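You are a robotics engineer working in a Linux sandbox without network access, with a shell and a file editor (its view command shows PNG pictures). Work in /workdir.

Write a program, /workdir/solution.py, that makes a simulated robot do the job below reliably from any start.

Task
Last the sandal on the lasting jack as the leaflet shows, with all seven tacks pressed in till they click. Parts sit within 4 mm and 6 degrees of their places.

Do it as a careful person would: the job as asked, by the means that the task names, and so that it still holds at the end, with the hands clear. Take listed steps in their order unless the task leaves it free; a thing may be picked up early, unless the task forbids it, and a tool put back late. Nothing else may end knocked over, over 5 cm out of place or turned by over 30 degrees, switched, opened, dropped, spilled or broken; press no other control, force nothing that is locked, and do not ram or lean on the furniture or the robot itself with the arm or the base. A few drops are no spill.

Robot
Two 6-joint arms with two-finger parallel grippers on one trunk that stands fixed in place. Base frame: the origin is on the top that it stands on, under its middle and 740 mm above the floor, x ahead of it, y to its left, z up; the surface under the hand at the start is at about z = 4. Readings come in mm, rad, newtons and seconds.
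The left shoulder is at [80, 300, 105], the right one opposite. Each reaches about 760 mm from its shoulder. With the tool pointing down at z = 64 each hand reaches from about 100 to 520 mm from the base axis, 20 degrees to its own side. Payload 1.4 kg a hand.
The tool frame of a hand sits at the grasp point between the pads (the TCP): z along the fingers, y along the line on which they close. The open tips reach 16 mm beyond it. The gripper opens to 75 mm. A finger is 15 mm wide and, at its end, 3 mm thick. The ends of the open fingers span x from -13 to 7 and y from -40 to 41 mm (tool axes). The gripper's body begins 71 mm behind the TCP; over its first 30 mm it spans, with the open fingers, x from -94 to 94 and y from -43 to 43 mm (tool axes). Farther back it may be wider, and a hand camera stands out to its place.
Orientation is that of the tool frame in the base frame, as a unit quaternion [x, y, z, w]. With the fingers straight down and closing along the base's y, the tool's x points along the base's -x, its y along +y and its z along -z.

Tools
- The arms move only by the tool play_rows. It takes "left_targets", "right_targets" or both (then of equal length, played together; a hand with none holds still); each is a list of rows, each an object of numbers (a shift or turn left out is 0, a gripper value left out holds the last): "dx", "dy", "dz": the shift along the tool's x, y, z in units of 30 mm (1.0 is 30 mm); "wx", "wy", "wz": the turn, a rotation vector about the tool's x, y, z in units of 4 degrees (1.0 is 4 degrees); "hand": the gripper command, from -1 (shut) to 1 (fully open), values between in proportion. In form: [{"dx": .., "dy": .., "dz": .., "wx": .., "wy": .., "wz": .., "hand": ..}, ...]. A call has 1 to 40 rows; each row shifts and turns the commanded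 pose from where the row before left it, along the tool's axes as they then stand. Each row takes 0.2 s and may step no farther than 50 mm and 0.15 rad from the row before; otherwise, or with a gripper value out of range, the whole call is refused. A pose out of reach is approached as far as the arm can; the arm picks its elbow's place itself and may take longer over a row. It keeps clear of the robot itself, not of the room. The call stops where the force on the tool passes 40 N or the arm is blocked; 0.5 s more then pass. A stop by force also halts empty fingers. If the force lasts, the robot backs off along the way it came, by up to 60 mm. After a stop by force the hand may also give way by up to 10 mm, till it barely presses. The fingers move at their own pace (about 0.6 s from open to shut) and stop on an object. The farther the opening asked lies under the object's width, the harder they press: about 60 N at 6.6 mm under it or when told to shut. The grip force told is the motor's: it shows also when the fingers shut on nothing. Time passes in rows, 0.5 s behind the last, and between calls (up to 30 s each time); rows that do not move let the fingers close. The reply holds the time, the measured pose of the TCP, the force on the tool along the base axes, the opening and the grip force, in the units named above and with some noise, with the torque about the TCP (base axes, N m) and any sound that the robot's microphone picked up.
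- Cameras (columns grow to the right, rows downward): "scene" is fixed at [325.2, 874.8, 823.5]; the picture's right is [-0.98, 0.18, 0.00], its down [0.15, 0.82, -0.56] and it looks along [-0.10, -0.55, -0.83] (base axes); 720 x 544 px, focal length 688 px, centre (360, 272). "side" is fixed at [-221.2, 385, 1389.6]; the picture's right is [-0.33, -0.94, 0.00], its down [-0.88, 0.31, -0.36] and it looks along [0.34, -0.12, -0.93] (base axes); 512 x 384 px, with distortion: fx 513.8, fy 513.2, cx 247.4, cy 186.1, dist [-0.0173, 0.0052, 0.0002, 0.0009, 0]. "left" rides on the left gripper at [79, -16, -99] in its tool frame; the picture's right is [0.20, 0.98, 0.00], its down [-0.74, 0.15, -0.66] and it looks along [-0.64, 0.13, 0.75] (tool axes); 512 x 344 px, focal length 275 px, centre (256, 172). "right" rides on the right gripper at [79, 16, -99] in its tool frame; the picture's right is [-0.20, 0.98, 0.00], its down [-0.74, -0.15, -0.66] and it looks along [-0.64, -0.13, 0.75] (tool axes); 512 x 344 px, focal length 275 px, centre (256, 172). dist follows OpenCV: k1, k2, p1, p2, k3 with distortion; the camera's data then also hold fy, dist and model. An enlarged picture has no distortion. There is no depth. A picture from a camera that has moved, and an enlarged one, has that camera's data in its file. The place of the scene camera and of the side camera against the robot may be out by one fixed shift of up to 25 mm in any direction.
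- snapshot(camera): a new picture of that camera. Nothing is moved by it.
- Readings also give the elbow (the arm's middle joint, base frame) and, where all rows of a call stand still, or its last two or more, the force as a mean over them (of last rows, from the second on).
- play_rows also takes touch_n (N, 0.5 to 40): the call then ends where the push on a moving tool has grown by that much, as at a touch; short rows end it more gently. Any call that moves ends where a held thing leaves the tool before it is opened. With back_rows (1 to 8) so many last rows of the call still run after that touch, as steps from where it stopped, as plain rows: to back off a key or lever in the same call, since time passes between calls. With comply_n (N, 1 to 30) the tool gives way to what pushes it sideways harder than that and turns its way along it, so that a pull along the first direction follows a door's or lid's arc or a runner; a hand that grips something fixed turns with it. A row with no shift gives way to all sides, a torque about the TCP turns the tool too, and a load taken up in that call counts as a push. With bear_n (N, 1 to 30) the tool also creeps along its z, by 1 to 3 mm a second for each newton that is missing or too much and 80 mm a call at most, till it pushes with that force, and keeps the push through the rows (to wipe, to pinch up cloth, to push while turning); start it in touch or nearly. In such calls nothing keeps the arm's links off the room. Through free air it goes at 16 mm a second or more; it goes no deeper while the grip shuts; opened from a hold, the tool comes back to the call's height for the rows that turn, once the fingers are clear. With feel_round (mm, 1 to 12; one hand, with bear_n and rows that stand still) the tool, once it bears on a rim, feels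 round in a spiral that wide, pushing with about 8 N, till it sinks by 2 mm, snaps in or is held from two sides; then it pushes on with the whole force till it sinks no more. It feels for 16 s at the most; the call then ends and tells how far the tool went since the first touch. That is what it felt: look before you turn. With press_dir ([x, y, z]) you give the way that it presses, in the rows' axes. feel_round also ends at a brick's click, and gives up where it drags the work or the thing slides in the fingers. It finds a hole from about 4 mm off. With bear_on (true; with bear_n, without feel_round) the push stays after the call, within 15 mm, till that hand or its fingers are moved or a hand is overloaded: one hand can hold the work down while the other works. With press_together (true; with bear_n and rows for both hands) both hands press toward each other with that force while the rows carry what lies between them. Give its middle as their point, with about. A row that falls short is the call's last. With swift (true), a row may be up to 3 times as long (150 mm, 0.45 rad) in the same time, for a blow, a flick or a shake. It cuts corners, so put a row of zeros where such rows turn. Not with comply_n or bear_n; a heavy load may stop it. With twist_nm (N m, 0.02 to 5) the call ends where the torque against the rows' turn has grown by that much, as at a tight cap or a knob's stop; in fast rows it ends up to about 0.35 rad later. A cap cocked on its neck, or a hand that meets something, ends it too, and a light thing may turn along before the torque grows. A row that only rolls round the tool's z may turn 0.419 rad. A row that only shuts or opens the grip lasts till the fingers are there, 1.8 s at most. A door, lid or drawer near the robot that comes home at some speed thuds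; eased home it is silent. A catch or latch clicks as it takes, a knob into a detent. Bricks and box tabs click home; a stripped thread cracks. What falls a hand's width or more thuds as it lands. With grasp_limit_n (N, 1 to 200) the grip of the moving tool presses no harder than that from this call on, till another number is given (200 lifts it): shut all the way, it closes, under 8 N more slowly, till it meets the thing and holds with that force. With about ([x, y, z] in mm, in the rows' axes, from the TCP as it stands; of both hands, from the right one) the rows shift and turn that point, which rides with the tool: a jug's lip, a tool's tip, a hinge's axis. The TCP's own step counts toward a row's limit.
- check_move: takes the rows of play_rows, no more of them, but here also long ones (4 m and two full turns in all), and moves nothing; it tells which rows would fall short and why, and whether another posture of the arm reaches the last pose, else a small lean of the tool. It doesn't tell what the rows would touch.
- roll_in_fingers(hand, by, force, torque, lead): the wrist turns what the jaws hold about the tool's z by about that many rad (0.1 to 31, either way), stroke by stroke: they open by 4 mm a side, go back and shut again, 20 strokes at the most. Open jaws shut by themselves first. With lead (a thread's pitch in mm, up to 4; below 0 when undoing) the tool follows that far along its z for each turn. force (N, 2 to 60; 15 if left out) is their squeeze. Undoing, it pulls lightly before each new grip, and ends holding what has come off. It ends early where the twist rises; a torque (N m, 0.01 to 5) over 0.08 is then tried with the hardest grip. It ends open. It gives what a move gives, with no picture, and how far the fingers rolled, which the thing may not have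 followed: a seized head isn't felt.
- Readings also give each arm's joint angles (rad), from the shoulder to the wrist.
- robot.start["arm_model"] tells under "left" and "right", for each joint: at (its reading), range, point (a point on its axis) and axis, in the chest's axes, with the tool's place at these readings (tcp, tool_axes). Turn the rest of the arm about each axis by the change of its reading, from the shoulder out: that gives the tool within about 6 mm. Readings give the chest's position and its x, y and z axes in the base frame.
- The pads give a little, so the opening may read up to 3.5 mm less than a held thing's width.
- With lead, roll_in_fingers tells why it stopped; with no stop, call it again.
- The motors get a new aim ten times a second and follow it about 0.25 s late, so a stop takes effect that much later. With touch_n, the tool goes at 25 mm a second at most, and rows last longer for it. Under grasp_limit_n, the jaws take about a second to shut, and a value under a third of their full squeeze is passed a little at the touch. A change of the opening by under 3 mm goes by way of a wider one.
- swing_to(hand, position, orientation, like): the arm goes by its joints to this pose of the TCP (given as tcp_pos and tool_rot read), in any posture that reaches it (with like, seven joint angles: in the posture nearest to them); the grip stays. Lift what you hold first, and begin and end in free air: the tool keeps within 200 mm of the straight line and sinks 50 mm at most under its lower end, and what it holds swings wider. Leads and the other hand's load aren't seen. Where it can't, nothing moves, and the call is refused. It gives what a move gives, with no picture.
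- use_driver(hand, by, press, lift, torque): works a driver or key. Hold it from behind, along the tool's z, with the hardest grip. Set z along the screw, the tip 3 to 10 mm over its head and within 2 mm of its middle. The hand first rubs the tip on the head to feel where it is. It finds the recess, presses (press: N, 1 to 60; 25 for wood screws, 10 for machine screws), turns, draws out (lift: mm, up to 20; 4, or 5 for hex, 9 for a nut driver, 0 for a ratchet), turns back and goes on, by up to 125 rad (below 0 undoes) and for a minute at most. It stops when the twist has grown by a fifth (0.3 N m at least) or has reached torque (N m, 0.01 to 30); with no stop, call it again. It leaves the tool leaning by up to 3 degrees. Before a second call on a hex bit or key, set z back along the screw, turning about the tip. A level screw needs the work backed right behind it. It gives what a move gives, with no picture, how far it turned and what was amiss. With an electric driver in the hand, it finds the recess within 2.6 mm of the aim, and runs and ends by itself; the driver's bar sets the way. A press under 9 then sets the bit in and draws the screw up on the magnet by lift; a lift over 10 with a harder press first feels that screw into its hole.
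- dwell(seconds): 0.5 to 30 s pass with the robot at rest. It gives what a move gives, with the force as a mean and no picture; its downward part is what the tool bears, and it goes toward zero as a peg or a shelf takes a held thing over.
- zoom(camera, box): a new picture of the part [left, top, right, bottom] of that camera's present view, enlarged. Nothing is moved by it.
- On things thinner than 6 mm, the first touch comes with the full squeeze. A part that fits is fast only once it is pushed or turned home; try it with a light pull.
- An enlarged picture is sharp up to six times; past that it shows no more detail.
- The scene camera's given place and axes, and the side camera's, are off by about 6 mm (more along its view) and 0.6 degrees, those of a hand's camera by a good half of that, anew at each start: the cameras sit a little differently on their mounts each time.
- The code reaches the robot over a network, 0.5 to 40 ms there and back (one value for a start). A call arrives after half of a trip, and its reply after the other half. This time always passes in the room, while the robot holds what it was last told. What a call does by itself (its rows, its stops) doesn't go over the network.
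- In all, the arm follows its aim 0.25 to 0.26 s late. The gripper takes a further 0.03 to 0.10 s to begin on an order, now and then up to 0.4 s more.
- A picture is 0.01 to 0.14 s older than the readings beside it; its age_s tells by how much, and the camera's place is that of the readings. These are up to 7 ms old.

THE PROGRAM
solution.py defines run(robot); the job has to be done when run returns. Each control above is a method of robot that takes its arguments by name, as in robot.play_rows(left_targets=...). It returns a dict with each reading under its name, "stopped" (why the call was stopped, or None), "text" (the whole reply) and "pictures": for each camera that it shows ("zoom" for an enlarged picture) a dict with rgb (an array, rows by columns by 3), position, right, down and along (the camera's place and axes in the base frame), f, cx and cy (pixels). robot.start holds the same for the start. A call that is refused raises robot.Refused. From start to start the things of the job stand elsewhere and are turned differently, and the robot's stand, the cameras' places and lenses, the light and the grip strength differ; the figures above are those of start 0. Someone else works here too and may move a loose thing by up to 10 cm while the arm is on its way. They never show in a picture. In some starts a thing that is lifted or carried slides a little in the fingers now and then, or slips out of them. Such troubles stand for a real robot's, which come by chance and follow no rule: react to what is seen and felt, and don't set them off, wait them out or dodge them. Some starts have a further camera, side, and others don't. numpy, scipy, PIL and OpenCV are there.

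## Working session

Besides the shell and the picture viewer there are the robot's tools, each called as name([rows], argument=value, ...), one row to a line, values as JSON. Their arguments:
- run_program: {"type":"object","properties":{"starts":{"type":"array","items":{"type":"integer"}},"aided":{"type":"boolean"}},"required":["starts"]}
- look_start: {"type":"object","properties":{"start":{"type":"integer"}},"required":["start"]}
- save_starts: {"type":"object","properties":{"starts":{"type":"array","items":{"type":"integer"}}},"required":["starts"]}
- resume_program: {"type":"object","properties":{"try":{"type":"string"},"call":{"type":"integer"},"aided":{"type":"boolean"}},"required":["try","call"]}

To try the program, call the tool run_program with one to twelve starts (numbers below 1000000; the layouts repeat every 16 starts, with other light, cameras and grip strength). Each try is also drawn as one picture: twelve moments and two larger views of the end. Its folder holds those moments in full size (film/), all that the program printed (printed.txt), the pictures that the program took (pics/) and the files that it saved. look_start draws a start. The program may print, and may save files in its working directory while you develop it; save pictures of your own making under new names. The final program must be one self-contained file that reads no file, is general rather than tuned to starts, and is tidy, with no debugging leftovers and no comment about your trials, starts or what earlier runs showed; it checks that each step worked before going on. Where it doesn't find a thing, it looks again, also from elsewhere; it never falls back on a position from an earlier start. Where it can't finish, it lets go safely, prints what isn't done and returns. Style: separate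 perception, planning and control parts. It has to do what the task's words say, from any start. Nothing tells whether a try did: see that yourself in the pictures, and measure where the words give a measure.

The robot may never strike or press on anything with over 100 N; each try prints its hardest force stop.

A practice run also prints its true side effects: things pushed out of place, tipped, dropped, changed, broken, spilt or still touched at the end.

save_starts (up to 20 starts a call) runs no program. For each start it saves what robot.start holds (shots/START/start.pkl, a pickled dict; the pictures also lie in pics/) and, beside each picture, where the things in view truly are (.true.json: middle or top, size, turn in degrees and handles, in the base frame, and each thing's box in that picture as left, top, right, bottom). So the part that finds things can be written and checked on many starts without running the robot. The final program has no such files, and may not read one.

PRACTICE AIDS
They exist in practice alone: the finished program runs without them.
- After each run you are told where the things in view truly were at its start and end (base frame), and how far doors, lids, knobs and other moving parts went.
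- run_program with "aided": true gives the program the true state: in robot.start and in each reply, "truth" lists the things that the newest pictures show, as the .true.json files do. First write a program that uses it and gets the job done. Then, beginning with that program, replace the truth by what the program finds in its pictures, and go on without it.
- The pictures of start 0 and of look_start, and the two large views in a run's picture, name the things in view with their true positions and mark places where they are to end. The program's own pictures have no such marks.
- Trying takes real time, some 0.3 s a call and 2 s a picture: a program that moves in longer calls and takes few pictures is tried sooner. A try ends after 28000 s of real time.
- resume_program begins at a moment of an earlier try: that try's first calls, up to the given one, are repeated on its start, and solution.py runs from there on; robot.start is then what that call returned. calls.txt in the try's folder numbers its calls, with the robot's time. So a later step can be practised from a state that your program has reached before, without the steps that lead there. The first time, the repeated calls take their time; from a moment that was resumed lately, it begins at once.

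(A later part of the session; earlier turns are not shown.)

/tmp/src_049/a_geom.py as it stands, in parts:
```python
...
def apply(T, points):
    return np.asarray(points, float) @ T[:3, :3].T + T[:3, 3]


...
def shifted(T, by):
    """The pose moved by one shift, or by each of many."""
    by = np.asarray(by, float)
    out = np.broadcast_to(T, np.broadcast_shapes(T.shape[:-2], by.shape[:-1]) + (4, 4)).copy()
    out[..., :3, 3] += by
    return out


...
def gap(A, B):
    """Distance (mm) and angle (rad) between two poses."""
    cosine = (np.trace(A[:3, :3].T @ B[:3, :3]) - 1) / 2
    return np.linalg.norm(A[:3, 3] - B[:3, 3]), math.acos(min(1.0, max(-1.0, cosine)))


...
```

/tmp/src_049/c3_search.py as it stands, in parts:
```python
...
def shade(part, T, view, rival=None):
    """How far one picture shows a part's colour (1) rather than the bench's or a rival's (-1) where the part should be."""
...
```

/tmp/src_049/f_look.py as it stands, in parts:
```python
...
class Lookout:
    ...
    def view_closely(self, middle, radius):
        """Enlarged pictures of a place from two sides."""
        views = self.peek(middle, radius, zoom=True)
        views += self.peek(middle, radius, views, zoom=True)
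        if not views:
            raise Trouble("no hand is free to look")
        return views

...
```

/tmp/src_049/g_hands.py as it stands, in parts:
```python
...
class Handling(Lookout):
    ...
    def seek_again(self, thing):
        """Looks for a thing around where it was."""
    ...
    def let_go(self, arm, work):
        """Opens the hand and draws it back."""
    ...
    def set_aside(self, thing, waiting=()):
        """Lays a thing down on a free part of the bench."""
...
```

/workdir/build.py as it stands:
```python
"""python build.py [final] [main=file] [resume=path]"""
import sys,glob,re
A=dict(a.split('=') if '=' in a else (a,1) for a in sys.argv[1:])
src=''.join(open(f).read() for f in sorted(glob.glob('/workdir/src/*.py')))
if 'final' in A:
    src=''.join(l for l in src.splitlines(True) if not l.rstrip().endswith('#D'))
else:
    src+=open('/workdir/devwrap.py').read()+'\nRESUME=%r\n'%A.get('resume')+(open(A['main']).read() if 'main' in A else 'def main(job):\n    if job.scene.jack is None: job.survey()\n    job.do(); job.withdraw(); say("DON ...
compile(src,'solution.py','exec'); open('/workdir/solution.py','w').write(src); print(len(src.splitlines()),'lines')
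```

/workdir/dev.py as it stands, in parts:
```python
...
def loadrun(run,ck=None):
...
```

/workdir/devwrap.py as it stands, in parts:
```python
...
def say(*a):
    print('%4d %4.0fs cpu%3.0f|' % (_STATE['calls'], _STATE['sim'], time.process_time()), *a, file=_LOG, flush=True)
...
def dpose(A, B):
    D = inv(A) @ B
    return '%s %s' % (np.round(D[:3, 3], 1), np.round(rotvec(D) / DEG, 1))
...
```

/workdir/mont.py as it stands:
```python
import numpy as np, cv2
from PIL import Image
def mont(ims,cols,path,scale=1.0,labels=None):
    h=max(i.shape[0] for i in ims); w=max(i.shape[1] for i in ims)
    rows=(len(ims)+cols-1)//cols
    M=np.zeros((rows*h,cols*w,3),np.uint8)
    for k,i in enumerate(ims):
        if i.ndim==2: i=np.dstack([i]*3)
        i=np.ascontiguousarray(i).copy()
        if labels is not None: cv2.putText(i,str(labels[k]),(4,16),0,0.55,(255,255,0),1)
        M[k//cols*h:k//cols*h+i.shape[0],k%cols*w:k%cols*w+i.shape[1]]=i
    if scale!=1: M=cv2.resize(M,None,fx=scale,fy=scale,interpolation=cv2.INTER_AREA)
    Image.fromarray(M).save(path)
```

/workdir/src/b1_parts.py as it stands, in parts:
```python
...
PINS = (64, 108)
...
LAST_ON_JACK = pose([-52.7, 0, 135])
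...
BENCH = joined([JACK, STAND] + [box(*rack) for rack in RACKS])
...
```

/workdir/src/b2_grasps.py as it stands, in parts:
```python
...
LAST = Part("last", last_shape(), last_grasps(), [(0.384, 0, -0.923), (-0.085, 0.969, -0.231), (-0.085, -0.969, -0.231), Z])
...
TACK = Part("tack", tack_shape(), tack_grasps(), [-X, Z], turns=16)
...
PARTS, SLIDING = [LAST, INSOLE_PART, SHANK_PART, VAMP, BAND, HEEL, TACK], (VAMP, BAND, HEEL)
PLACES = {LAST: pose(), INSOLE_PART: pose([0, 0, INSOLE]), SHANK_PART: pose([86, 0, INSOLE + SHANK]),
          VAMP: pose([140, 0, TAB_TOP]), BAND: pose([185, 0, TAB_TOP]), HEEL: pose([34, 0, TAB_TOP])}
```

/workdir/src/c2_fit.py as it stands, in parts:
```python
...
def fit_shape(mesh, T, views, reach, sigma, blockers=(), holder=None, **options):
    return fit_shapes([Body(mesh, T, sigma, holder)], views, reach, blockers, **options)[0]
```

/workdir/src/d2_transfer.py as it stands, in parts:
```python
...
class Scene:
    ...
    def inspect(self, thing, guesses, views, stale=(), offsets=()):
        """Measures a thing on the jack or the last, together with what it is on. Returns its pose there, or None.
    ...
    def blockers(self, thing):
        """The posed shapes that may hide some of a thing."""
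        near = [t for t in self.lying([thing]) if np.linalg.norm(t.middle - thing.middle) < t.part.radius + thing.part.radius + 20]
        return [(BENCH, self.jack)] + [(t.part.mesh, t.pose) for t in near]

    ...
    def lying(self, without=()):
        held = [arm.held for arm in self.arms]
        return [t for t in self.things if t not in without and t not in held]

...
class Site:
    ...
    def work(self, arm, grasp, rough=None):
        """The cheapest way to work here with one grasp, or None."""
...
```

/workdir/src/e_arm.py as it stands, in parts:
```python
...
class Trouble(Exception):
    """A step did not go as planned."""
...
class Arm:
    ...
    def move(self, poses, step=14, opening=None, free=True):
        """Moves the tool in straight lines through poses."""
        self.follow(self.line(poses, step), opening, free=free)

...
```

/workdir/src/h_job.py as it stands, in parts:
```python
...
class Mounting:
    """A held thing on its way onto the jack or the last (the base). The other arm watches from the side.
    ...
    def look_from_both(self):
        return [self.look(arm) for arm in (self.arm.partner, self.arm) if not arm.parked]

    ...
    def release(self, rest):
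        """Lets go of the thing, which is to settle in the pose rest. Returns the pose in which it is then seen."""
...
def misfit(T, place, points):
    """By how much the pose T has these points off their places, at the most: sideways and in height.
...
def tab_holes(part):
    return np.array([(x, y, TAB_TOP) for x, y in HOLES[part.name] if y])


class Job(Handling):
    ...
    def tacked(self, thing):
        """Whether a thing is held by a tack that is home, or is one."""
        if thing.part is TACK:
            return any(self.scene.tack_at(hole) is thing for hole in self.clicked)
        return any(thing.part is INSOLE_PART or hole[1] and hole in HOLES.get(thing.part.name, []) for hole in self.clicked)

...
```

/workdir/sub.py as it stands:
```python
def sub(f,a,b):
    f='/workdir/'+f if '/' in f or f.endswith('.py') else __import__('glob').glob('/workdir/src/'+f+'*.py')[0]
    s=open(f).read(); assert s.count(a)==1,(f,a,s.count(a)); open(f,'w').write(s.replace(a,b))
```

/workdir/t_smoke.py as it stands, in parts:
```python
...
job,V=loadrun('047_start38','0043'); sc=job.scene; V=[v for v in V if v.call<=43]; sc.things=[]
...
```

```bash
cd /workdir && python - <<'E'
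from sub import sub
# blockers sunk
sub('d2_', '''        return [(BENCH, self.jack)] + [(t.part.mesh, t.pose) for t in near]
''', '''        return self.hiding(near, thing.part)

    def hiding(self, things, part):
        """The bench and these things as posed shapes. The sandal counts as lower, lest it swallow a part that lies on it."""
        return [(BENCH, self.jack)] + [(t.part.mesh, shifted(t.pose, -2.5 * Z * (t.placed and part not in SLIDING))) for t in things]
''')
sub('f_', '''        blockers = [(BENCH, self.scene.jack)] + [(t.part.mesh, t.pose) for t in self.scene.lying(without) if t.part is not TACK]
''', '''        blockers = self.scene.hiding([t for t in self.scene.lying(without) if t.part is not TACK], part)
''')
sub('d2_', '''        self.asides = 0     # how often it was to be set aside
''', '''        self.asides = self.fetches = 0      # how often it was to be set aside, and to be fetched
''')
sub('g_', '''        """Gets a thing into a hand, with a hold that works at the goal. Returns the work to be done there."""
''', '''        """Gets a thing into a hand, with a hold that works at the goal. Returns the work to be done there."""
        thing.fetches += 1
''')
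sub('h_', "+ 3 * len(t.missed) for plan", "+ 2 * (len(t.missed) + t.fetches) for plan")
sub('g_', '''        part = arm.held.part
        turns = np.array([0.04, 0.12, 0.04]) * (0.001 if part is TACK else 1)
        fit = fit_shape(part.mesh, arm.in_hand, views, reach, (3, 0.7, 3, *turns), self.scene.blockers(arm.held), arm.name)
''', '''        part = arm.held.part
        for looseness in (0.001 if part is TACK else 1, 2.5):
            turns = looseness * np.array([0.04, 0.12, 0.04])
            fit = fit_shape(part.mesh, arm.in_hand, views, reach + looseness, (3, 0.7, 3, *turns), self.scene.blockers(arm.held), arm.name)
            if fit.support > 0.4:
                break
''')
sub('g_', '''                return
            arm.move([shifted(start, 2 * Z)], 10, free=False)
        thing.missed.append(work.grasp.pose)
        self.let_go(arm, work)
        self.seek_again(thing)
        raise''', '''                return
            if thing.part is TACK and arm.opening > 1.5:
                self.set_aside(thing)
            else:
                arm.move([shifted(start, 2 * Z)], 10, free=False)
        if arm.held:
            thing.missed.append(work.grasp.pose)
            self.let_go(arm, work)
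            self.seek_again(thing)
        raise''')
sub('h_', '''    def release(self, rest):
        """Lets go of the thing, which is to settle in the pose rest. Returns the pose in which it is then seen."""
        guesses = [rest, inv(self.base) @ self.thing.pose]
        self.job.let_go(self.arm, self.work)
        self.thing.pose, self.border = self.base @ rest, self.border + 10
        seen = self.scene.inspect(self.thing, guesses, self.views + self.look_from_both(), self.views, self.offsets)
        if seen is None:
            self.job.seek_again(self.thing)
            raise Trouble(f"the {self.thing.part.name} has not stayed where it was put")
        return seen
''', '''    def release(self, rest, within=np.inf):
        """Lets go of the thing, which is to settle in the pose rest. Returns the pose in which it is then seen.

        If it does not seem to be there, within so many mm, it is looked at again from other sides.
        """
        thing, guesses = self.thing, [rest, inv(self.base) @ self.thing.pose]
        self.job.let_go(self.arm, self.work)
        thing.pose, self.border = self.base @ rest, self.border + 10
        seen = self.scene.inspect(thing, guesses, self.views + self.look_from_both(), self.views, self.offsets)
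        if seen is None or max(misfit(seen, rest, apply(rest, self.own))) > within:
            seen = self.scene.inspect(thing, guesses, self.job.view_closely(thing.middle, max(thing.part.radius, 20)))
        if seen is None:
            self.job.seek_again(thing)
            raise Trouble(f"the {thing.part.name} has not stayed where it was put")
        return seen
''')
sub('h_', "seen = mounting.release(LAST_ON_JACK)", "seen = mounting.release(LAST_ON_JACK, 3.5)")
sub('h_', "seen = mounting.release(rest)", "seen = mounting.release(rest, 2.5)")
sub('h_', "seen = mounting.release(shifted(mounting.way[-1], -0.5 * Z))", "seen = mounting.release(shifted(mounting.way[-1], -0.5 * Z), 4)")
sub('h_', '''        for thing in [t for t in self.scene.things if t.placed and not self.tacked(t)]:
            part, before = thing.part, thing.pose
            fit = fit_shape(part.mesh, before, views, 3, (3, 3, 1.5, 0.02, 0.02, 0.05), self.scene.blockers(thing))
            colour = np.mean([shade(part, fit.pose, view, LAST) for view in views])
            say("  audit", part.name, round(fit.support, 2), round(fit.seen, 2), round(colour, 2), dpose(before, fit.pose))  #D
            if thing is last:
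                if max(fit.support, whole.support) < 0.3:
                    raise Trouble("the last is not where it was")
            elif fit.seen > 0.3 and (fit.support < 0.42 or colour < -0.1 or gap(before, fit.pose)[0] > 3):
                thing.placed = False
                self.seek_again(thing)
''', '''        if max(whole.support, fit_shape(LAST.mesh, last.pose, views, 3, (3, 3, 1.5, 0.02, 0.02, 0.05), self.scene.blockers(last)).support) < 0.3:
            raise Trouble("the last is not where it was")
        for thing in [t for t in self.scene.things if t.placed and t is not last and not self.tacked(t)]:
            if not (self.seems_in_place(thing, views) or self.seems_in_place(thing, self.view_closely(thing.middle, thing.part.radius))):
                thing.placed = False
                self.seek_again(thing)
''')
sub('h_', '''    def audit(self):
''', '''    def seems_in_place(self, thing, views):
        part, last = thing.part, self.scene.thing(LAST)
        place = inv(last.pose) @ thing.pose
        seen = self.scene.inspect(thing, [place], views)
        colour = np.mean([shade(part, thing.pose, view, LAST) for view in views])
        points = tab_holes(part) if part in SLIDING else place[None, :3, 3] if part is TACK else PIN_TIPS
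        say("  audit", part.name, round(colour, 2), seen is not None and misfit(seen, place, points))  #D
        thing.pose = last.pose @ place
        return seen is not None and colour > -0.1 and max(misfit(seen, place, points)) < 3.5

    def audit(self):
''')
sub('h_', '''        place, pins = PLACES[thing.part], np.array([(x, 0, 8) for x in PINS])
''', '''        place = PLACES[thing.part]
''')
sub('h_', 'Mounting(self, work, None, pins, 60', 'Mounting(self, work, None, PIN_TIPS, 60')
sub('h_', '''misfit(seen, rest, pins), misfit(seen, rest, apply(rest, thing.part.corners)))  #D
        if max(misfit(seen, rest, pins))''', '''misfit(seen, rest, PIN_TIPS), misfit(seen, rest, apply(rest, thing.part.corners)))  #D
        if max(misfit(seen, rest, PIN_TIPS))''')
sub('b1_', 'PINS = (64, 108)\n', 'PINS = (64, 108)\nPIN_TIPS = np.array([(x, 0, 8) for x in PINS])\n')
E
cat t_smoke.py; cat devwrap.py | head -80; grep -n "audit" runs/049_start3[56]/log.txt | cut -c1-160 | head -30
```

```text
from dev import *
import dev,resource
dev.say=lambda *a:None
job,V=loadrun('047_start38','0043'); sc=job.scene; V=[v for v in V if v.call<=43]; sc.things=[]
t0=time.process_time(); j=find_jack(V[:16]); print(j.merit,time.process_time()-t0)
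print(blind_spot(V,sc.jack,sc.footprints(),[],False))
for p in (LAST,INSOLE_PART,HEEL,BAND,VAMP,SHANK_PART,TACK):
    F=sc.find(p,V,sc.missing(p),[]); sc.things+=[Thing(p,f.pose) for f in F if f.merit>.68]; print(p.name,[round(f.merit,2) for f in F],round(time.process_time()-t0),resource.getrusage(0).ru_maxrss//1024)
print(plan_view(sc,job.arms,np.array([300,400,0.]),50)[0].name, len(sc.find(TACK,V[:4],1,[],on_sole=True)))

# ---------------- development wrapper ----------------
import resource, pickle, time, os, sys, json, traceback
np.set_printoptions(suppress=True, precision=2, linewidth=200)
_LOG = open('log.txt', 'w'); _T0 = time.time(); _STATE = dict(calls=0, sim=0.0, views=[], n=0)
np.set_printoptions(legacy='1.25')
def say(*a):
    print('%4d %4.0fs cpu%3.0f|' % (_STATE['calls'], _STATE['sim'], time.process_time()), *a, file=_LOG, flush=True)
class _Proxy:
    def __init__(s, robot): s.r = robot; s.start = robot.start; s.Refused = robot.Refused
    def __getattr__(s, name):
        def call(**kw):
            _STATE['calls'] += 1
            r = getattr(s.r, name)(**kw); _STATE['sim'] = r.get('time', _STATE['sim']); _STATE['reply'] = r
            if r.get('truth'):
                _STATE['truth'] = r['truth']
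            odd = [l for l in r['text'].split('\n') if not l.startswith(('time', 'left_', 'right_', 'chest', 'stops so far')) and 'joints allow' not in l] if name == 'play_rows' else []
            if odd: say('TEXT', odd)
            return r
        return call
def keep_view(arm, v):
    v.call = _STATE['calls']; v.truth = _STATE.get('truth')
    rec = dict(call=v.call, arm=arm.name, f=v.f, centre=v.centre, told=v.told, heading=v.heading, opening=v.hand.opening, stand=v.stand, bstand=v.beside and v.beside.stand, beside=v.beside and (v.beside.name, v.beside.tool, v.beside.opening, (arm.partner.held.part.name, arm.partner.in_hand) if arm.partner.held else None), truth=v.truth,
               load=(arm.held.part.name, arm.in_hand) if arm.held else None, png=cv2.imencode('.jpg', v.rgb, [1, 97, cv2.IMWRITE_JPEG_SAMPLING_FACTOR, 0x111111])[1].tobytes())
    with open('views.pkl', 'ab') as f: pickle.dump(rec, f)
def keep_servo(d):
    with open('servo.pkl', 'ab') as f: pickle.dump(dict(d, call=_STATE['calls']), f)
def draw(tag, v, items):
    im = (255 * (v.rgb / 255.) ** 0.8).astype(np.uint8); cols = [(255, 0, 255), (0, 255, 255), (255, 255, 0), (255, 128, 0)]
    for k, (m, T) in enumerate(items):
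        for p in np.round(Outline(m, T, v, spacing=4).pixels).astype(int): im[p[1], p[0]] = cols[k % 4]
    os.makedirs('o', exist_ok=True); _STATE['n'] += 1
    cv2.imwrite('o/%04d_%s.jpg' % (v.call, tag.replace(' ', '_')), im[..., ::-1], [1, 92])
def dpose(A, B):
    D = inv(A) @ B
    return '%s %s' % (np.round(D[:3, 3], 1), np.round(rotvec(D) / DEG, 1))
def checkpoint(job, tag):
    S = dict(tag=tag, calls=_STATE['calls'], jack=job.scene.jack, model=job.robot.start['arm_model'], chest=job.robot.start['chest position'],
             things=[(t.part.name, {k: v for k, v in vars(t).items() if k != 'part'}) for t in job.scene.things],
             job={k: v for k, v in vars(job).items() if k not in ('robot', 'arms', 'scene', 'views', 'tries', 'sought')}, arms=[])
    for a in job.arms:
        d = {k: v for k, v in vars(a).items() if k not in ('robot', 'kin', 'calibration', 'held', 'lens', 'partner')}
        d['grasp'] = a.grasp and tuple(a.grasp)
        d.update(hue=a.calibration.bench_hue, klevel=a.kin.level, values=a.calibration.values, told_mount=a.calibration.told_mount, held=job.scene.things.index(a.held) if a.held else None,
                 lens={k: v for k, v in a.lens.items() if k != 'rgb'})
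        S['arms'].append(d)
    os.makedirs('ck', exist_ok=True); pickle.dump(S, open('ck/%04d.pkl' % _STATE['calls'], 'wb')); say('CHECKPOINT', tag, resource.getrusage(0).ru_maxrss // 1024, 'MB')
    tr = _STATE.get('truth') or []; tr = tr.get('things', []) if isinstance(tr, dict) else tr
    if tr and tag == 'after step': say('TRUE', ' '.join('%s(%d %d %d %d/%d)' % (t['name'].split()[-1][:4], *t['centre'], t.get('yaw', 0), t.get('tilt', 0)) for t in tr if 'centre' in t and 85 < t['centre'][2] < 170 and abs(t['centre'][0] - job.scene.jack[0, 3]) < 70 and 'leaflet' not in t['name']))
def restore(robot, S):
    robot.start = dict(robot.start, arm_model=S['model'], pictures={a['name']: dict(a['lens'], rgb=np.zeros((344, 512, 3), np.uint8)) for a in S['arms']})
    robot.start['chest position'] = S['chest']
    for a in S['arms']:
        robot.start.update({a['name'] + '_tcp_pos': a['reading'][:3, 3], a['name'] + '_tool_rot': Rotation.from_matrix(a['reading'][:3, :3]).as_quat(), a['name'] + '_opening': a['opening'], a['name'] + '_ft_force': a['force']})
    job = Job(robot); job.scene.jack = S['jack']; vars(job).update({k: v for k, v in S['job'].items() if k not in ('tries', 'sought')})
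    for name, d in S['things']:
        t = Thing(next(p for p in PARTS if p.name == name), d['pose']); vars(t).update(d); job.scene.things.append(t)
    for a, d in zip(job.arms, S['arms']):
        d = dict(d); a.calibration.bench_hue = d.pop('hue', None); a.kin.level = d.pop('klevel', np.eye(4)); a.calibration.values = d.pop('values'); a.calibration.told_mount = d.pop('told_mount'); h = d.pop('held'); d.pop('lens')
        d['grasp'] = d.get('grasp') and Grasp(*d['grasp'])
        vars(a).update(d); a.held = None if h is None else job.scene.things[h]
    _STATE['calls'] = S['calls']
    return job
def run(robot):
    robot = _Proxy(robot); _STATE['truth'] = _STATE['truth0'] = robot.start.get('truth')
    job = restore(robot, pickle.load(open(RESUME, 'rb'))) if RESUME else Job(robot)
    try:
        main(job)
    except Trouble as t:
        say('GAVE UP',t); print('GAVE UP',t); checkpoint(job, 'gave up'); job.withdraw()
    except BaseException:
        say(traceback.format_exc()); print(traceback.format_exc()[-300:])
    checkpoint(job, 'end'); say('real', time.time() - _T0)

def report(job):
    for t in job.scene.things: say('   THING', t.part.name, t.middle.round(), 'tilt', round(math.degrees(math.acos(np.clip(t.pose[2, 2], -1, 1)))), 'placed' * bool(t.placed))
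runs/049_start35/log.txt:117: 143  309s cpu 88|   audit 0.87 [0.3 0.7 0.3] [ 0.2 -0.2 -0.3] [-0.3  0.2  0.7] [-1.2  0.3 -0.3]
runs/049_start35/log.txt:118: 143  309s cpu 88|   audit last 0.87 1.76 0.0 [ 0.1  0.  -0.2] [ 0.1 -0.1 -0. ]
runs/049_start35/log.txt:313: 343  581s cpu110|   audit 0.77 [-0.4 -0.3 -1.7] [ 0.2 -0.9 -0.4] [-0.2 -2.2  1.2] [-0.3  0.4  0.5]
runs/049_start35/log.txt:314: 343  581s cpu110|   audit last 0.9 0.55 0.0 [-0.5  0.2 -2.4] [ 0.2 -0.6 -0.5]
runs/049_start35/log.txt:315: 343  581s cpu110|   audit insole 0.73 1.1 0.72 [-0.6  0.   0.4] [ 0.4 -0.4 -0.2]
runs/049_start35/log.txt:316: 343  581s cpu110|   audit vamp strap 0.97 1.45 0.49 [-0.1  0.4 -0.8] [ 0.9 -0.5  0.3]
runs/049_start35/log.txt:317: 343  581s cpu110|   audit shank 0.77 1.14 0.56 [-0.4  0.5 -2.8] [-0.7 -0.2 -0.6]
runs/049_start35/log.txt:643: 664  992s cpu147|   audit 0.75 [ 0.1 -1.6  1.8] [ 1.7 -0.3  0.2] [1.2 1.1 1.2] [ 1.2 -0.1 -0.7]
runs/049_start35/log.txt:644: 664  992s cpu147|   audit last 0.78 0.42 0.0 [-1.4 -1.4 -0.9] [-1.6  0.1  0.6]
runs/049_start35/log.txt:645: 664  992s cpu147|   audit toe band 0.96 1.02 0.61 [-0.2 -1.4 -1.7] [-0.7  0.2  0.7]
runs/049_start35/log.txt:646: 664  992s cpu147|   audit shank 0.79 1.48 0.47 [-1.6 -1.2 -3.1] [ 0.6  0.6 -0.3]
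runs/049_start35/log.txt:663: 695 1041s cpu150|   audit 0.8 [-2.6 -1.7  0.9] [-1.2  0.7  0.1] [-1.5 -0.6  2. ] [-0.   0.6 -0.5]
runs/049_start35/log.txt:664: 695 1041s cpu150|   audit last 0.96 0.29 0.0 [ 0.6  0.1 -1.2] [-0.4 -0.5  0.4]
runs/049_start35/log.txt:665: 695 1041s cpu150|   audit toe band 0.94 0.88 0.29 [ 0.9  0.2 -0.7] [-0.   0.5  0.7]
runs/049_start35/log.txt:710: 736 1136s cpu164|   audit 0.75 [ 2.2  0.7 -1.1] [ 0.2 -0.5 -0.1] [0.8 0.2 0.9] [ 0.2  0.1 -0.7]
runs/049_start35/log.txt:711: 736 1136s cpu164|   audit last 0.86 0.62 0.0 [-0.8 -0.7  0.3] [-0.6  0.7  0.2]
runs/049_start35/log.txt:712: 736 1136s cpu164|   audit toe band 0.95 1.22 0.5 [-0.4 -1.  -1.5] [0.1 0.6 0.8]
runs/049_start35/log.txt:721: 749 1155s cpu166|   audit 0.79 [-0.5 -0.1 -0.5] [ 0.5 -0.2 -0.4] [0.2 0.1 0.4] [ 0.7 -0.1 -1. ]
runs/049_start35/log.txt:722: 749 1155s cpu166|   audit last 0.76 0.24 0.0 [ 0.3 -0.7 -1.5] [ 0.1 -0.6  0.3]
runs/049_start35/log.txt:723: 749 1155s cpu166|   audit toe band 0.97 1.31 0.51 [ 0.  -0.4 -0.7] [-0.7  0.3  1.1]
runs/049_start35/log.txt:766: 783 1241s cpu176|   audit 0.8 [-0.6 -1.1  1. ] [-0.4  0.4  0.5] [-0.4 -1.   1.4] [ 0.4  0.3 -0.5]
runs/049_start35/log.txt:767: 783 1241s cpu176|   audit last 0.82 0.38 0.0 [-0.2  1.   0.3] [-1.1  0.4 -0.1]
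runs/049_start35/log.txt:768: 783 1241s cpu176|   audit toe band 0.96 1.22 0.58 [ 0.4  0.7 -1.8] [ 0.3 -0.   0.7]
runs/049_start35/log.txt:776: 793 1262s cpu180|   audit 0.78 [-0.2  0.1 -0.8] [-0.2 -0.1 -0. ] [-0.5 -0.9  0.7] [ 0.1  0.3 -0.5]
runs/049_start35/log.txt:777: 793 1262s cpu180|   audit last 0.84 0.46 0.0 [-0.1  0.5 -1. ] [-0.4 -0.5 -0.3]
runs/049_start35/log.txt:778: 793 1262s cpu180|   audit toe band 0.91 1.29 0.45 [ 0.1  0.  -0.4] [-0.1 -0.1  0.8]
runs/049_start35/log.txt:819: 840 1332s cpu188|   audit 0.78 [0.5 0.3 1.3] [-0.1  0.1 -0.1] [-1.4  0.1  0.4] [-0.3  0.2 -0.4]
runs/049_start35/log.txt:820: 840 1332s cpu188|   audit last 0.83 0.71 0.0 [-0.5  1.1 -1.6] [-0.7 -0.4  0.1]
runs/049_start35/log.txt:821: 840 1332s cpu188|   audit toe band 0.95 1.07 0.34 [ 0.9  0.5 -1. ] [0.6 0.2 1.1]
runs/049_start35/log.txt:822: 840 1332s cpu189|   audit shank 0.88 1.75 0.67 [ 0.4  0.7 -1. ] [0.4 0.3 0.2]
```

```bash
cd /workdir && cat > t_a.py <<'E'
from dev import *
import dev
dev.say=lambda *a:print(*a); dev.draw=lambda *a:None
for call in (343,664,840):
    ck=max(int(f[-8:-4]) for f in glob.glob('runs/049_start35/ck/*.pkl') if int(f[-8:-4])<call)
    job,V=loadrun('049_start35','%04d'%ck); s=job.scene
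    views=[v for v in V if v.call<=call][-2:]
    for t in [t for t in s.things if t.placed and t.part is not LAST and not job.tacked(t)]: print(call,t.part.name,job.seems_in_place(t,views))
E
python t_a.py 2>&1 | cut -c1-150; cat t_dry.py; (time python t_dry.py 0 7) 2>&1 | tail -40 | cut -c1-150
```

```text
  inspected 0.84 1.19 | 0.74 1.06 w0.63 [-0.8  0.5  1.2] [ 0.9 -0.2 -0.5]
  inspected 0.79 1.25 | 0.75 1.05 w0.62 [-0.9  0.   1.3] [ 0.6 -0.1 -0.1]
  audit insole 0.74 (np.float64(0.9648666812508829), np.float64(0.4679471655016645))
343 insole True
  inspected 0.75 1.35 | 0.96 1.54 w0.94 [139.9   1.    4.9] [ 0.8 -0.3  0. ]
  audit vamp strap 0.49 (np.float64(0.6561467363614965), np.float64(1.0539804819704104))
343 vamp strap True
  inspected 0.79 1.41 | 0.82 1.97 w0.81 [86.2  0.6  3.6] [-2.4 -0.8 -0.8]
  audit shank 0.59 (np.float64(1.060070123704869), np.float64(0.3253749194483584))
343 shank True
  inspected 0.76 1.65 | 0.94 1.34 w0.92 [185.2  -1.2   4.1] [-0.8 -0.3  0.4]
  audit toe band 0.6 (np.float64(1.2823027685203583), np.float64(0.23448927989126167))
664 toe band True
  inspected 0.77 1.73 | 0.77 1.96 w0.75 [86.7 -0.7  4.1] [ 1.7 -1.2  0.1]
  audit shank 0.53 (np.float64(1.0144883817958812), np.float64(0.6197529237244463))
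664 shank True
  inspected 0.78 1.77 | 0.93 1.07 w0.90 [185.5  -0.9   4.4] [0.3 0.4 0.6]
  audit toe band 0.34 (np.float64(1.3835287502331794), np.float64(0.323200747175183))
840 toe band True
  inspected 0.78 1.81 | 0.88 1.98 w0.82 [86.6 -0.5  4.5] [-0.6  0.8  0.5]
  audit shank 0.68 (np.float64(0.939560700027051), np.float64(0.8749013220872559))
840 shank True
from devscene import *
import resource
for n in map(int,sys.argv[1:]):
    job=ideal(n); s=job.scene; t0=time.process_time(); out=[]
    for a in job.arms: a.q_read=PARK.copy()
    for t in s.things:
        u=t.part is not LAST and under_the_work(s,t); h=hindrance(s,t,[t])
        if u or h: out.append('%s%s%s%s'%(t.part.name[:4],t.middle[:2].round().astype(int),(' under:'+str(bool(plan_pick(s,t,None))))*bool(u),' hind:'+h.part.name[:4] if h else ''))
    print(n,'%.0fs'%(time.process_time()-t0),resource.getrusage(0).ru_maxrss//1024,'MB',len(s.things),'; '.join(out),flush=True)
0 8s 128 MB 9 vamp[180 233] under:True; toe [206 130] under:True; tack[153 206] hind:vamp
7 62s 138 MB 13 last[ 458 -117] hind:inso; inso[ 401 -135] hind:vamp; heel[169  28] under:True

real	1m11.515s
user	1m11.548s
sys	0m0.137s
```

```bash
cd /workdir && python t_smoke.py && python build.py && rm -rf /tmp/src_050 && cp -r src /tmp/src_050 && du -sh runs && df -h . | tail -1
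```

```text
0.7130675453888129 5.251999097
(array([ 148.53, -290.17,    2.  ]), np.float64(0.4080709192521402))
last [np.float64(1.03)] 8 251
insole [np.float64(1.03)] 12 269
heel piece [np.float64(0.92)] 14 292
toe band [np.float64(0.99)] 16 299
vamp strap [np.float64(0.84)] 27 308
shank [np.float64(0.84)] 29 308
tack [np.float64(1.02), np.float64(1.02), np.float64(1.01), np.float64(0.99), np.float64(0.95), np.float64(0.83), np.float64(0.82)] 34 308
left 1
3523 lines
2.0G	runs
/dev/vda        252G  3.6G   78G   5% /
```

run_program(starts=[53,55,56,57,58,59,62,63], aided=true)

```text
start 53: the program ran to its end; ended at 1467 s after 768 calls; force stops 0; side effects: none; picture: runs/050_start53/film.png
truly, at the start (base frame, mm): flat-soled last middle [343.0, -10.0, 27.0], turned -147.0 degrees; punched insole middle [420.0, -148.0, 15.0], turned -93.0 degrees; short shank middle [142.0, 38.0, 1.0], turned -40.0 degrees; pink vamp strap middle [90.0, -177.0, 31.0], turned -44.0 degrees; glitter toe band middle [161.0, -131.0, 16.0], turned 170.0 degrees; gold heel piece middle [65.0, 136.0, 14.0], turned 92.0 degrees; lasting tack middle [483.0, 277.0, 6.0], turned 125.0 degrees; lasting tack middle [350.0, 220.0, 6.0], turned 27.0 degrees; lasting tack middle [311.0, 299.0, 6.0], turned -120.0 degrees; lasting tack middle [385.0, 211.0, 6.0], turned -19.0 degrees; lasting tack middle [248.0, -94.0, 6.0], turned 112.0 degrees; lasting tack middle [176.0, 97.0, 6.0], turned 109.0 degrees; jewel stud middle [438.0, -394.0, 22.0], turned 0.0 degrees; bent shank middle [258.0, -372.0, 35.0], turned 0.0 degrees; tall silver strap middle [470.0, -462.0, 34.0], turned 0.0 degrees; left footbed middle [311.0, -454.0, 33.0], turned 0.0 degrees
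truly, at the end (base frame, mm): flat-soled last middle [278.0, -28.0, 103.0], turned -90.0 degrees; punched insole middle [279.0, -28.0, 137.0], turned -89.0 degrees; short shank middle [278.0, -1.0, 140.0], turned -89.0 degrees; pink vamp strap middle [279.0, -55.0, 114.0], turned -88.0 degrees; glitter toe band middle [279.0, -100.0, 122.0], turned -89.0 degrees; gold heel piece middle [65.0, 136.0, 14.0], turned 92.0 degrees; lasting tack middle [251.0, -55.0, 139.0], turned 51.0 degrees; lasting tack middle [350.0, 220.0, 6.0], turned 27.0 degrees; lasting tack middle [305.0, -55.0, 139.0], turned -23.0 degrees; lasting tack middle [254.0, -100.0, 139.0], turned -160.0 degrees; lasting tack middle [302.0, -100.0, 139.0], turned -32.0 degrees; lasting tack middle [518.0, 227.0, 6.0], turned 151.0 degrees; lasting tack middle [176.0, 97.0, 6.0], turned 109.0 degrees; tall silver strap middle [470.0, -462.0, 34.0], turned 0.0 degrees; padded heel pin middle [498.0, -546.0, 33.0], turned 0.0 degrees; low glitter strap middle [524.0, -462.0, 25.0], turned 0.0 degrees
GAVE UP no hand can get at the heel piece

start 55: the program ran to its end; ended at 1041 s after 340 calls; force stops 0; side effects: none; picture: runs/050_start55/film.png
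truly, at the start (base frame, mm): flat-soled last middle [458.0, -125.0, 28.0], turned -108.0 degrees; punched insole middle [402.0, -144.0, 15.0], turned -89.0 degrees; short shank middle [428.0, -124.0, 16.0], turned 180.0 degrees; pink vamp strap middle [351.0, -193.0, 18.0], turned 1.0 degrees; glitter toe band middle [226.0, -153.0, 16.0], turned -159.0 degrees; gold heel piece middle [172.0, 26.0, 14.0], turned 8.0 degrees; lasting tack middle [185.0, -72.0, 6.0], turned -68.0 degrees; lasting tack middle [177.0, -148.0, 6.0], turned 22.0 degrees; lasting tack middle [78.0, 112.0, 6.0], turned 24.0 degrees; lasting tack middle [450.0, 103.0, 6.0], turned 68.0 degrees; lasting tack middle [138.0, 264.0, 6.0], turned -89.0 degrees; lasting tack middle [410.0, 246.0, 6.0], turned -102.0 degrees; lasting tack middle [379.0, 53.0, 6.0], turned 88.0 degrees; jewel stud middle [438.0, -394.0, 22.0], turned 0.0 degrees; bent shank middle [258.0, -372.0, 35.0], turned 0.0 degrees; tall silver strap middle [470.0, -462.0, 34.0], turned 0.0 degrees
truly, at the end (base frame, mm): flat-soled last middle [278.0, -28.0, 103.0], turned -90.0 degrees; punched insole middle [278.0, -27.0, 137.0], turned -89.0 degrees; short shank middle [412.0, -13.0, 1.0], turned 14.0 degrees; pink vamp strap middle [463.0, 30.0, 12.0], turned 49.0 degrees; glitter toe band middle [226.0, -153.0, 16.0], turned -159.0 degrees; gold heel piece middle [144.0, 15.0, 14.0], turned 98.0 degrees; lasting tack middle [185.0, -72.0, 6.0], turned -68.0 degrees; lasting tack middle [177.0, -148.0, 6.0], turned 22.0 degrees; lasting tack middle [78.0, 112.0, 6.0], turned 24.0 degrees; lasting tack middle [450.0, 103.0, 6.0], turned 68.0 degrees; lasting tack middle [138.0, 264.0, 6.0], turned -89.0 degrees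; lasting tack middle [410.0, 246.0, 6.0], turned -102.0 degrees; lasting tack middle [379.0, 53.0, 6.0], turned 88.0 degrees; tall silver strap middle [470.0, -462.0, 34.0], turned 0.0 degrees; padded heel pin middle [498.0, -546.0, 33.0], turned 0.0 degrees; left footbed middle [311.0, -454.0, 33.0], turned 0.0 degrees
GAVE UP no hand can get at the shank

start 56: the program ran to its end; ended at 1338 s after 814 calls; force stops 0; side effects: none; picture: runs/050_start56/film.png
truly, at the start (base frame, mm): flat-soled last middle [470.0, 287.0, 27.0], turned 4.0 degrees; punched insole middle [413.0, -143.0, 15.0], turned -90.0 degrees; short shank middle [444.0, -75.0, 14.0], turned 54.0 degrees; pink vamp strap middle [317.0, -123.0, 12.0], turned 158.0 degrees; glitter toe band middle [124.0, -33.0, 16.0], turned -111.0 degrees; gold heel piece middle [175.0, 88.0, 14.0], turned 71.0 degrees; lasting tack middle [377.0, 219.0, 6.0], turned -88.0 degrees; lasting tack middle [376.0, 91.0, 6.0], turned 20.0 degrees; lasting tack middle [488.0, 50.0, 6.0], turned -4.0 degrees; lasting tack middle [193.0, 16.0, 6.0], turned -10.0 degrees; lasting tack middle [76.0, 110.0, 6.0], turned 57.0 degrees; lasting tack middle [360.0, 33.0, 6.0], turned 72.0 degrees; lasting tack middle [192.0, -76.0, 6.0], turned -169.0 degrees; jewel stud middle [438.0, -394.0, 22.0], turned 0.0 degrees; bent shank middle [258.0, -372.0, 35.0], turned 0.0 degrees; tall silver strap middle [470.0, -462.0, 34.0], turned 0.0 degrees
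truly, at the end (base frame, mm): flat-soled last middle [278.0, -28.0, 103.0], turned -90.0 degrees; punched insole middle [279.0, -28.0, 137.0], turned -90.0 degrees; short shank middle [278.0, -1.0, 140.0], turned 90.0 degrees; pink vamp strap middle [278.0, -55.0, 114.0], turned -90.0 degrees; glitter toe band middle [278.0, -101.0, 122.0], turned -91.0 degrees; gold heel piece middle [278.0, 63.0, 126.0], turned -90.0 degrees; lasting tack middle [294.0, 51.0, 140.0], turned -26.0 degrees; lasting tack middle [251.0, -55.0, 139.0], turned 177.0 degrees; lasting tack middle [254.0, -100.0, 139.0], turned 175.0 degrees; lasting tack middle [278.0, -126.0, 137.0], turned 93.0 degrees; lasting tack middle [305.0, -55.0, 139.0], turned 45.0 degrees; lasting tack middle [262.0, 51.0, 140.0], turned 149.0 degrees; lasting tack middle [302.0, -100.0, 139.0], turned 135.0 degrees; tall silver strap middle [470.0, -462.0, 34.0], turned 0.0 degrees; padded heel pin middle [498.0, -546.0, 33.0], turned 0.0 degrees; jewel stud middle [438.0, -394.0, 22.0], turned 0.0 degrees
DONE

start 57: the program ran to its end; ended at 1193 s after 718 calls; force stops 0; side effects: none; picture: runs/050_start57/film.png
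truly, at the start (base frame, mm): flat-soled last middle [423.0, 227.0, 56.0], turned -90.0 degrees; punched insole middle [413.0, -43.0, 15.0], turned -90.0 degrees; short shank middle [373.0, -71.0, 1.0], turned 77.0 degrees; pink vamp strap middle [201.0, -121.0, 12.0], turned 7.0 degrees; glitter toe band middle [235.0, -21.0, 16.0], turned -65.0 degrees; gold heel piece middle [286.0, 378.0, 14.0], turned 179.0 degrees; lasting tack middle [494.0, 205.0, 6.0], turned -92.0 degrees; lasting tack middle [212.0, 385.0, 6.0], turned 151.0 degrees; lasting tack middle [342.0, 404.0, 6.0], turned -155.0 degrees; lasting tack middle [182.0, 82.0, 6.0], turned -39.0 degrees; lasting tack middle [93.0, 86.0, 6.0], turned -135.0 degrees; lasting tack middle [127.0, 411.0, 6.0], turned 20.0 degrees; lasting tack middle [136.0, 154.0, 6.0], turned -107.0 degrees; jewel stud middle [438.0, -294.0, 22.0], turned 0.0 degrees; tall silver strap middle [470.0, -362.0, 34.0], turned 0.0 degrees; left footbed middle [311.0, -354.0, 33.0], turned 0.0 degrees
truly, at the end (base frame, mm): flat-soled last middle [278.0, 72.0, 103.0], turned -90.0 degrees; punched insole middle [279.0, 73.0, 137.0], turned -90.0 degrees; short shank middle [278.0, 99.0, 140.0], turned 91.0 degrees; pink vamp strap middle [278.0, 45.0, 114.0], turned -90.0 degrees; glitter toe band middle [279.0, 0.0, 122.0], turned -90.0 degrees; gold heel piece middle [277.0, 164.0, 126.0], turned -88.0 degrees; lasting tack middle [262.0, 151.0, 140.0], turned -2.0 degrees; lasting tack middle [306.0, 45.0, 139.0], turned 32.0 degrees; lasting tack middle [252.0, 45.0, 140.0], turned 1.0 degrees; lasting tack middle [255.0, 0.0, 139.0], turned 21.0 degrees; lasting tack middle [294.0, 151.0, 140.0], turned -3.0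 degrees; lasting tack middle [279.0, -26.0, 138.0], turned -108.0 degrees; lasting tack middle [303.0, 0.0, 139.0], turned 30.0 degrees; left slotted sole middle [311.0, -465.0, 33.0], turned 0.0 degrees; heel tip middle [495.0, -590.0, 13.0], turned 0.0 degrees; left footbed middle [311.0, -354.0, 33.0], turned 0.0 degrees
DONE

start 58: the program ran to its end; ended at 1366 s after 856 calls; force stops 0; side effects: none; picture: runs/050_start58/film.png
truly, at the start (base frame, mm): flat-soled last middle [273.0, 297.0, 27.0], turned -165.0 degrees; punched insole middle [413.0, -143.0, 15.0], turned -90.0 degrees; short shank middle [416.0, -252.0, 18.0], turned -117.0 degrees; pink vamp strap middle [268.0, -119.0, 12.0], turned -145.0 degrees; glitter toe band middle [159.0, -196.0, 16.0], turned -24.0 degrees; gold heel piece middle [161.0, 55.0, 14.0], turned -26.0 degrees; lasting tack middle [518.0, 78.0, 6.0], turned 51.0 degrees; lasting tack middle [322.0, -81.0, 6.0], turned 128.0 degrees; lasting tack middle [246.0, 122.0, 6.0], turned -115.0 degrees; lasting tack middle [459.0, 151.0, 6.0], turned 0.0 degrees; lasting tack middle [273.0, -135.0, 6.0], turned 1.0 degrees; lasting tack middle [404.0, 69.0, 6.0], turned 139.0 degrees; lasting tack middle [290.0, -68.0, 6.0], turned -103.0 degrees; jewel stud middle [438.0, -394.0, 22.0], turned 0.0 degrees; bent shank middle [258.0, -372.0, 35.0], turned 0.0 degrees; tall silver strap middle [470.0, -462.0, 34.0], turned 0.0 degrees
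truly, at the end (base frame, mm): flat-soled last middle [278.0, -28.0, 103.0], turned -90.0 degrees; punched insole middle [278.0, -28.0, 137.0], turned -90.0 degrees; short shank middle [278.0, -1.0, 140.0], turned -90.0 degrees; pink vamp strap middle [279.0, -55.0, 114.0], turned -90.0 degrees; glitter toe band middle [278.0, -100.0, 122.0], turned -91.0 degrees; gold heel piece middle [277.0, 63.0, 126.0], turned -86.0 degrees; lasting tack middle [294.0, 51.0, 140.0], turned -10.0 degrees; lasting tack middle [251.0, -55.0, 139.0], turned -5.0 degrees; lasting tack middle [305.0, -55.0, 139.0], turned -24.0 degrees; lasting tack middle [277.0, -126.0, 137.0], turned -138.0 degrees; lasting tack middle [254.0, -100.0, 139.0], turned 163.0 degrees; lasting tack middle [262.0, 51.0, 140.0], turned 90.0 degrees; lasting tack middle [302.0, -100.0, 139.0], turned 116.0 degrees; tall silver strap middle [470.0, -462.0, 34.0], turned 0.0 degrees; padded heel pin middle [498.0, -546.0, 33.0], turned 0.0 degrees; left footbed middle [311.0, -454.0, 33.0], turned 0.0 degrees
DONE

start 59: the program ran to its end; ended at 1276 s after 759 calls; force stops 0; side effects: none; picture: runs/050_start59/film.png
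truly, at the start (base frame, mm): flat-soled last middle [372.0, 384.0, 27.0], turned 74.0 degrees; punched insole middle [415.0, -154.0, 15.0], turned -85.0 degrees; short shank middle [388.0, 162.0, 14.0], turned -33.0 degrees; pink vamp strap middle [361.0, -77.0, 18.0], turned -2.0 degrees; glitter toe band middle [123.0, -21.0, 16.0], turned -52.0 degrees; gold heel piece middle [159.0, 226.0, 14.0], turned -6.0 degrees; lasting tack middle [235.0, -77.0, 6.0], turned 22.0 degrees; lasting tack middle [311.0, -175.0, 6.0], turned -68.0 degrees; lasting tack middle [392.0, 4.0, 6.0], turned 23.0 degrees; lasting tack middle [445.0, 51.0, 6.0], turned -151.0 degrees; lasting tack middle [523.0, -10.0, 6.0], turned 175.0 degrees; lasting tack middle [511.0, 145.0, 6.0], turned -13.0 degrees; lasting tack middle [181.0, -110.0, 6.0], turned -142.0 degrees; jewel stud middle [438.0, -394.0, 22.0], turned 0.0 degrees; bent shank middle [258.0, -372.0, 35.0], turned 0.0 degrees; tall silver strap middle [470.0, -462.0, 34.0], turned 0.0 degrees
truly, at the end (base frame, mm): flat-soled last middle [277.0, -28.0, 103.0], turned -91.0 degrees; punched insole middle [278.0, -27.0, 137.0], turned -91.0 degrees; short shank middle [277.0, -1.0, 140.0], turned 90.0 degrees; pink vamp strap middle [278.0, -55.0, 114.0], turned -91.0 degrees; glitter toe band middle [276.0, -100.0, 122.0], turned -92.0 degrees; gold heel piece middle [75.0, -29.0, 14.0], turned 179.0 degrees; lasting tack middle [253.0, -100.0, 139.0], turned 104.0 degrees; lasting tack middle [301.0, -100.0, 139.0], turned 100.0 degrees; lasting tack middle [304.0, -55.0, 139.0], turned 171.0 degrees; lasting tack middle [445.0, 51.0, 6.0], turned -151.0 degrees; lasting tack middle [523.0, -10.0, 6.0],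 turned 175.0 degrees; lasting tack middle [511.0, 145.0, 6.0], turned -13.0 degrees; lasting tack middle [250.0, -55.0, 139.0], turned 160.0 degrees; tall silver strap middle [470.0, -462.0, 34.0], turned 0.0 degrees; padded heel pin middle [498.0, -546.0, 33.0], turned 0.0 degrees; left footbed middle [311.0, -454.0, 33.0], turned 0.0 degrees
GAVE UP no hand can get at the heel piece

start 62: the program ran to its end; ended at 2018 s after 1310 calls; force stops 0; side effects: none; picture: runs/050_start62/film.png
truly, at the start (base frame, mm): flat-soled last middle [485.0, 58.0, 27.0], turned -85.0 degrees; punched insole middle [413.0, -143.0, 15.0], turned -90.0 degrees; short shank middle [436.0, -221.0, 18.0], turned 112.0 degrees; pink vamp strap middle [81.0, -166.0, 12.0], turned 94.0 degrees; glitter toe band middle [322.0, -133.0, 16.0], turned -51.0 degrees; gold heel piece middle [132.0, 68.0, 14.0], turned -3.0 degrees; lasting tack middle [328.0, 258.0, 6.0], turned 78.0 degrees; lasting tack middle [89.0, -48.0, 6.0], turned -45.0 degrees; lasting tack middle [137.0, 229.0, 6.0], turned 16.0 degrees; lasting tack middle [188.0, 66.0, 6.0], turned 1.0 degrees; lasting tack middle [372.0, 23.0, 6.0], turned 176.0 degrees; lasting tack middle [344.0, -60.0, 6.0], turned 146.0 degrees; lasting tack middle [149.0, -16.0, 6.0], turned -112.0 degrees; jewel stud middle [438.0, -394.0, 22.0], turned 0.0 degrees; bent shank middle [258.0, -372.0, 35.0], turned 0.0 degrees; tall silver strap middle [470.0, -462.0, 34.0], turned 0.0 degrees
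truly, at the end (base frame, mm): flat-soled last middle [278.0, -28.0, 103.0], turned -90.0 degrees; punched insole middle [278.0, -27.0, 137.0], turned -90.0 degrees; short shank middle [278.0, 0.0, 140.0], turned 90.0 degrees; pink vamp strap middle [278.0, -55.0, 114.0], turned -90.0 degrees; glitter toe band middle [278.0, -100.0, 122.0], turned -87.0 degrees; gold heel piece middle [279.0, 63.0, 126.0], turned -92.0 degrees; lasting tack middle [254.0, -100.0, 139.0], turned 143.0 degrees; lasting tack middle [294.0, 51.0, 140.0], turned 50.0 degrees; lasting tack middle [278.0, -126.0, 137.0], turned -37.0 degrees; lasting tack middle [302.0, -100.0, 139.0], turned 98.0 degrees; lasting tack middle [305.0, -55.0, 139.0], turned -26.0 degrees; lasting tack middle [251.0, -55.0, 139.0], turned -8.0 degrees; lasting tack middle [262.0, 51.0, 141.0], turned -12.0 degrees; tall silver strap middle [470.0, -462.0, 34.0], turned 0.0 degrees; padded heel pin middle [498.0, -546.0, 33.0], turned 0.0 degrees; left footbed middle [311.0, -454.0, 33.0], turned 0.0 degrees
DONE

start 63: the program ran to its end; ended at 1306 s after 832 calls; force stops 0; side effects: none; picture: runs/050_start63/film.png
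truly, at the start (base frame, mm): flat-soled last middle [509.0, 267.0, 29.0], turned -90.0 degrees; punched insole middle [410.0, -148.0, 15.0], turned -91.0 degrees; short shank middle [394.0, -156.0, 18.0], turned 171.0 degrees; pink vamp strap middle [138.0, -115.0, 12.0], turned -54.0 degrees; glitter toe band middle [424.0, -325.0, 16.0], turned -119.0 degrees; gold heel piece middle [159.0, 299.0, 14.0], turned -114.0 degrees; lasting tack middle [287.0, 129.0, 6.0], turned -139.0 degrees; lasting tack middle [281.0, -158.0, 6.0], turned 32.0 degrees; lasting tack middle [460.0, 88.0, 6.0], turned -164.0 degrees; lasting tack middle [397.0, 54.0, 6.0], turned -7.0 degrees; lasting tack middle [370.0, -10.0, 6.0], turned 81.0 degrees; lasting tack middle [465.0, 55.0, 6.0], turned 101.0 degrees; lasting tack middle [403.0, 95.0, 6.0], turned 23.0 degrees; jewel stud middle [438.0, -394.0, 22.0], turned 0.0 degrees; bent shank middle [258.0, -372.0, 35.0], turned 0.0 degrees; tall silver strap middle [470.0, -462.0, 34.0], turned 0.0 degrees
truly, at the end (base frame, mm): flat-soled last middle [278.0, -28.0, 103.0], turned -90.0 degrees; punched insole middle [278.0, -27.0, 137.0], turned -90.0 degrees; short shank middle [278.0, 0.0, 140.0], turned -90.0 degrees; pink vamp strap middle [279.0, -55.0, 114.0], turned -90.0 degrees; glitter toe band middle [279.0, -101.0, 122.0], turned -89.0 degrees; gold heel piece middle [278.0, 63.0, 126.0], turned -90.0 degrees; lasting tack middle [262.0, 51.0, 140.0], turned 101.0 degrees; lasting tack middle [294.0, 51.0, 140.0], turned 19.0 degrees; lasting tack middle [254.0, -100.0, 140.0], turned 170.0 degrees; lasting tack middle [305.0, -55.0, 139.0], turned -173.0 degrees; lasting tack middle [302.0, -100.0, 139.0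], turned 139.0 degrees; lasting tack middle [278.0, -126.0, 138.0], turned 127.0 degrees; lasting tack middle [251.0, -55.0, 139.0], turned 65.0 degrees; tall silver strap middle [470.0, -462.0, 34.0], turned 0.0 degrees; padded heel pin middle [498.0, -546.0, 33.0], turned 0.0 degrees; left footbed middle [311.0, -454.0, 33.0], turned 0.0 degrees
DONE
```

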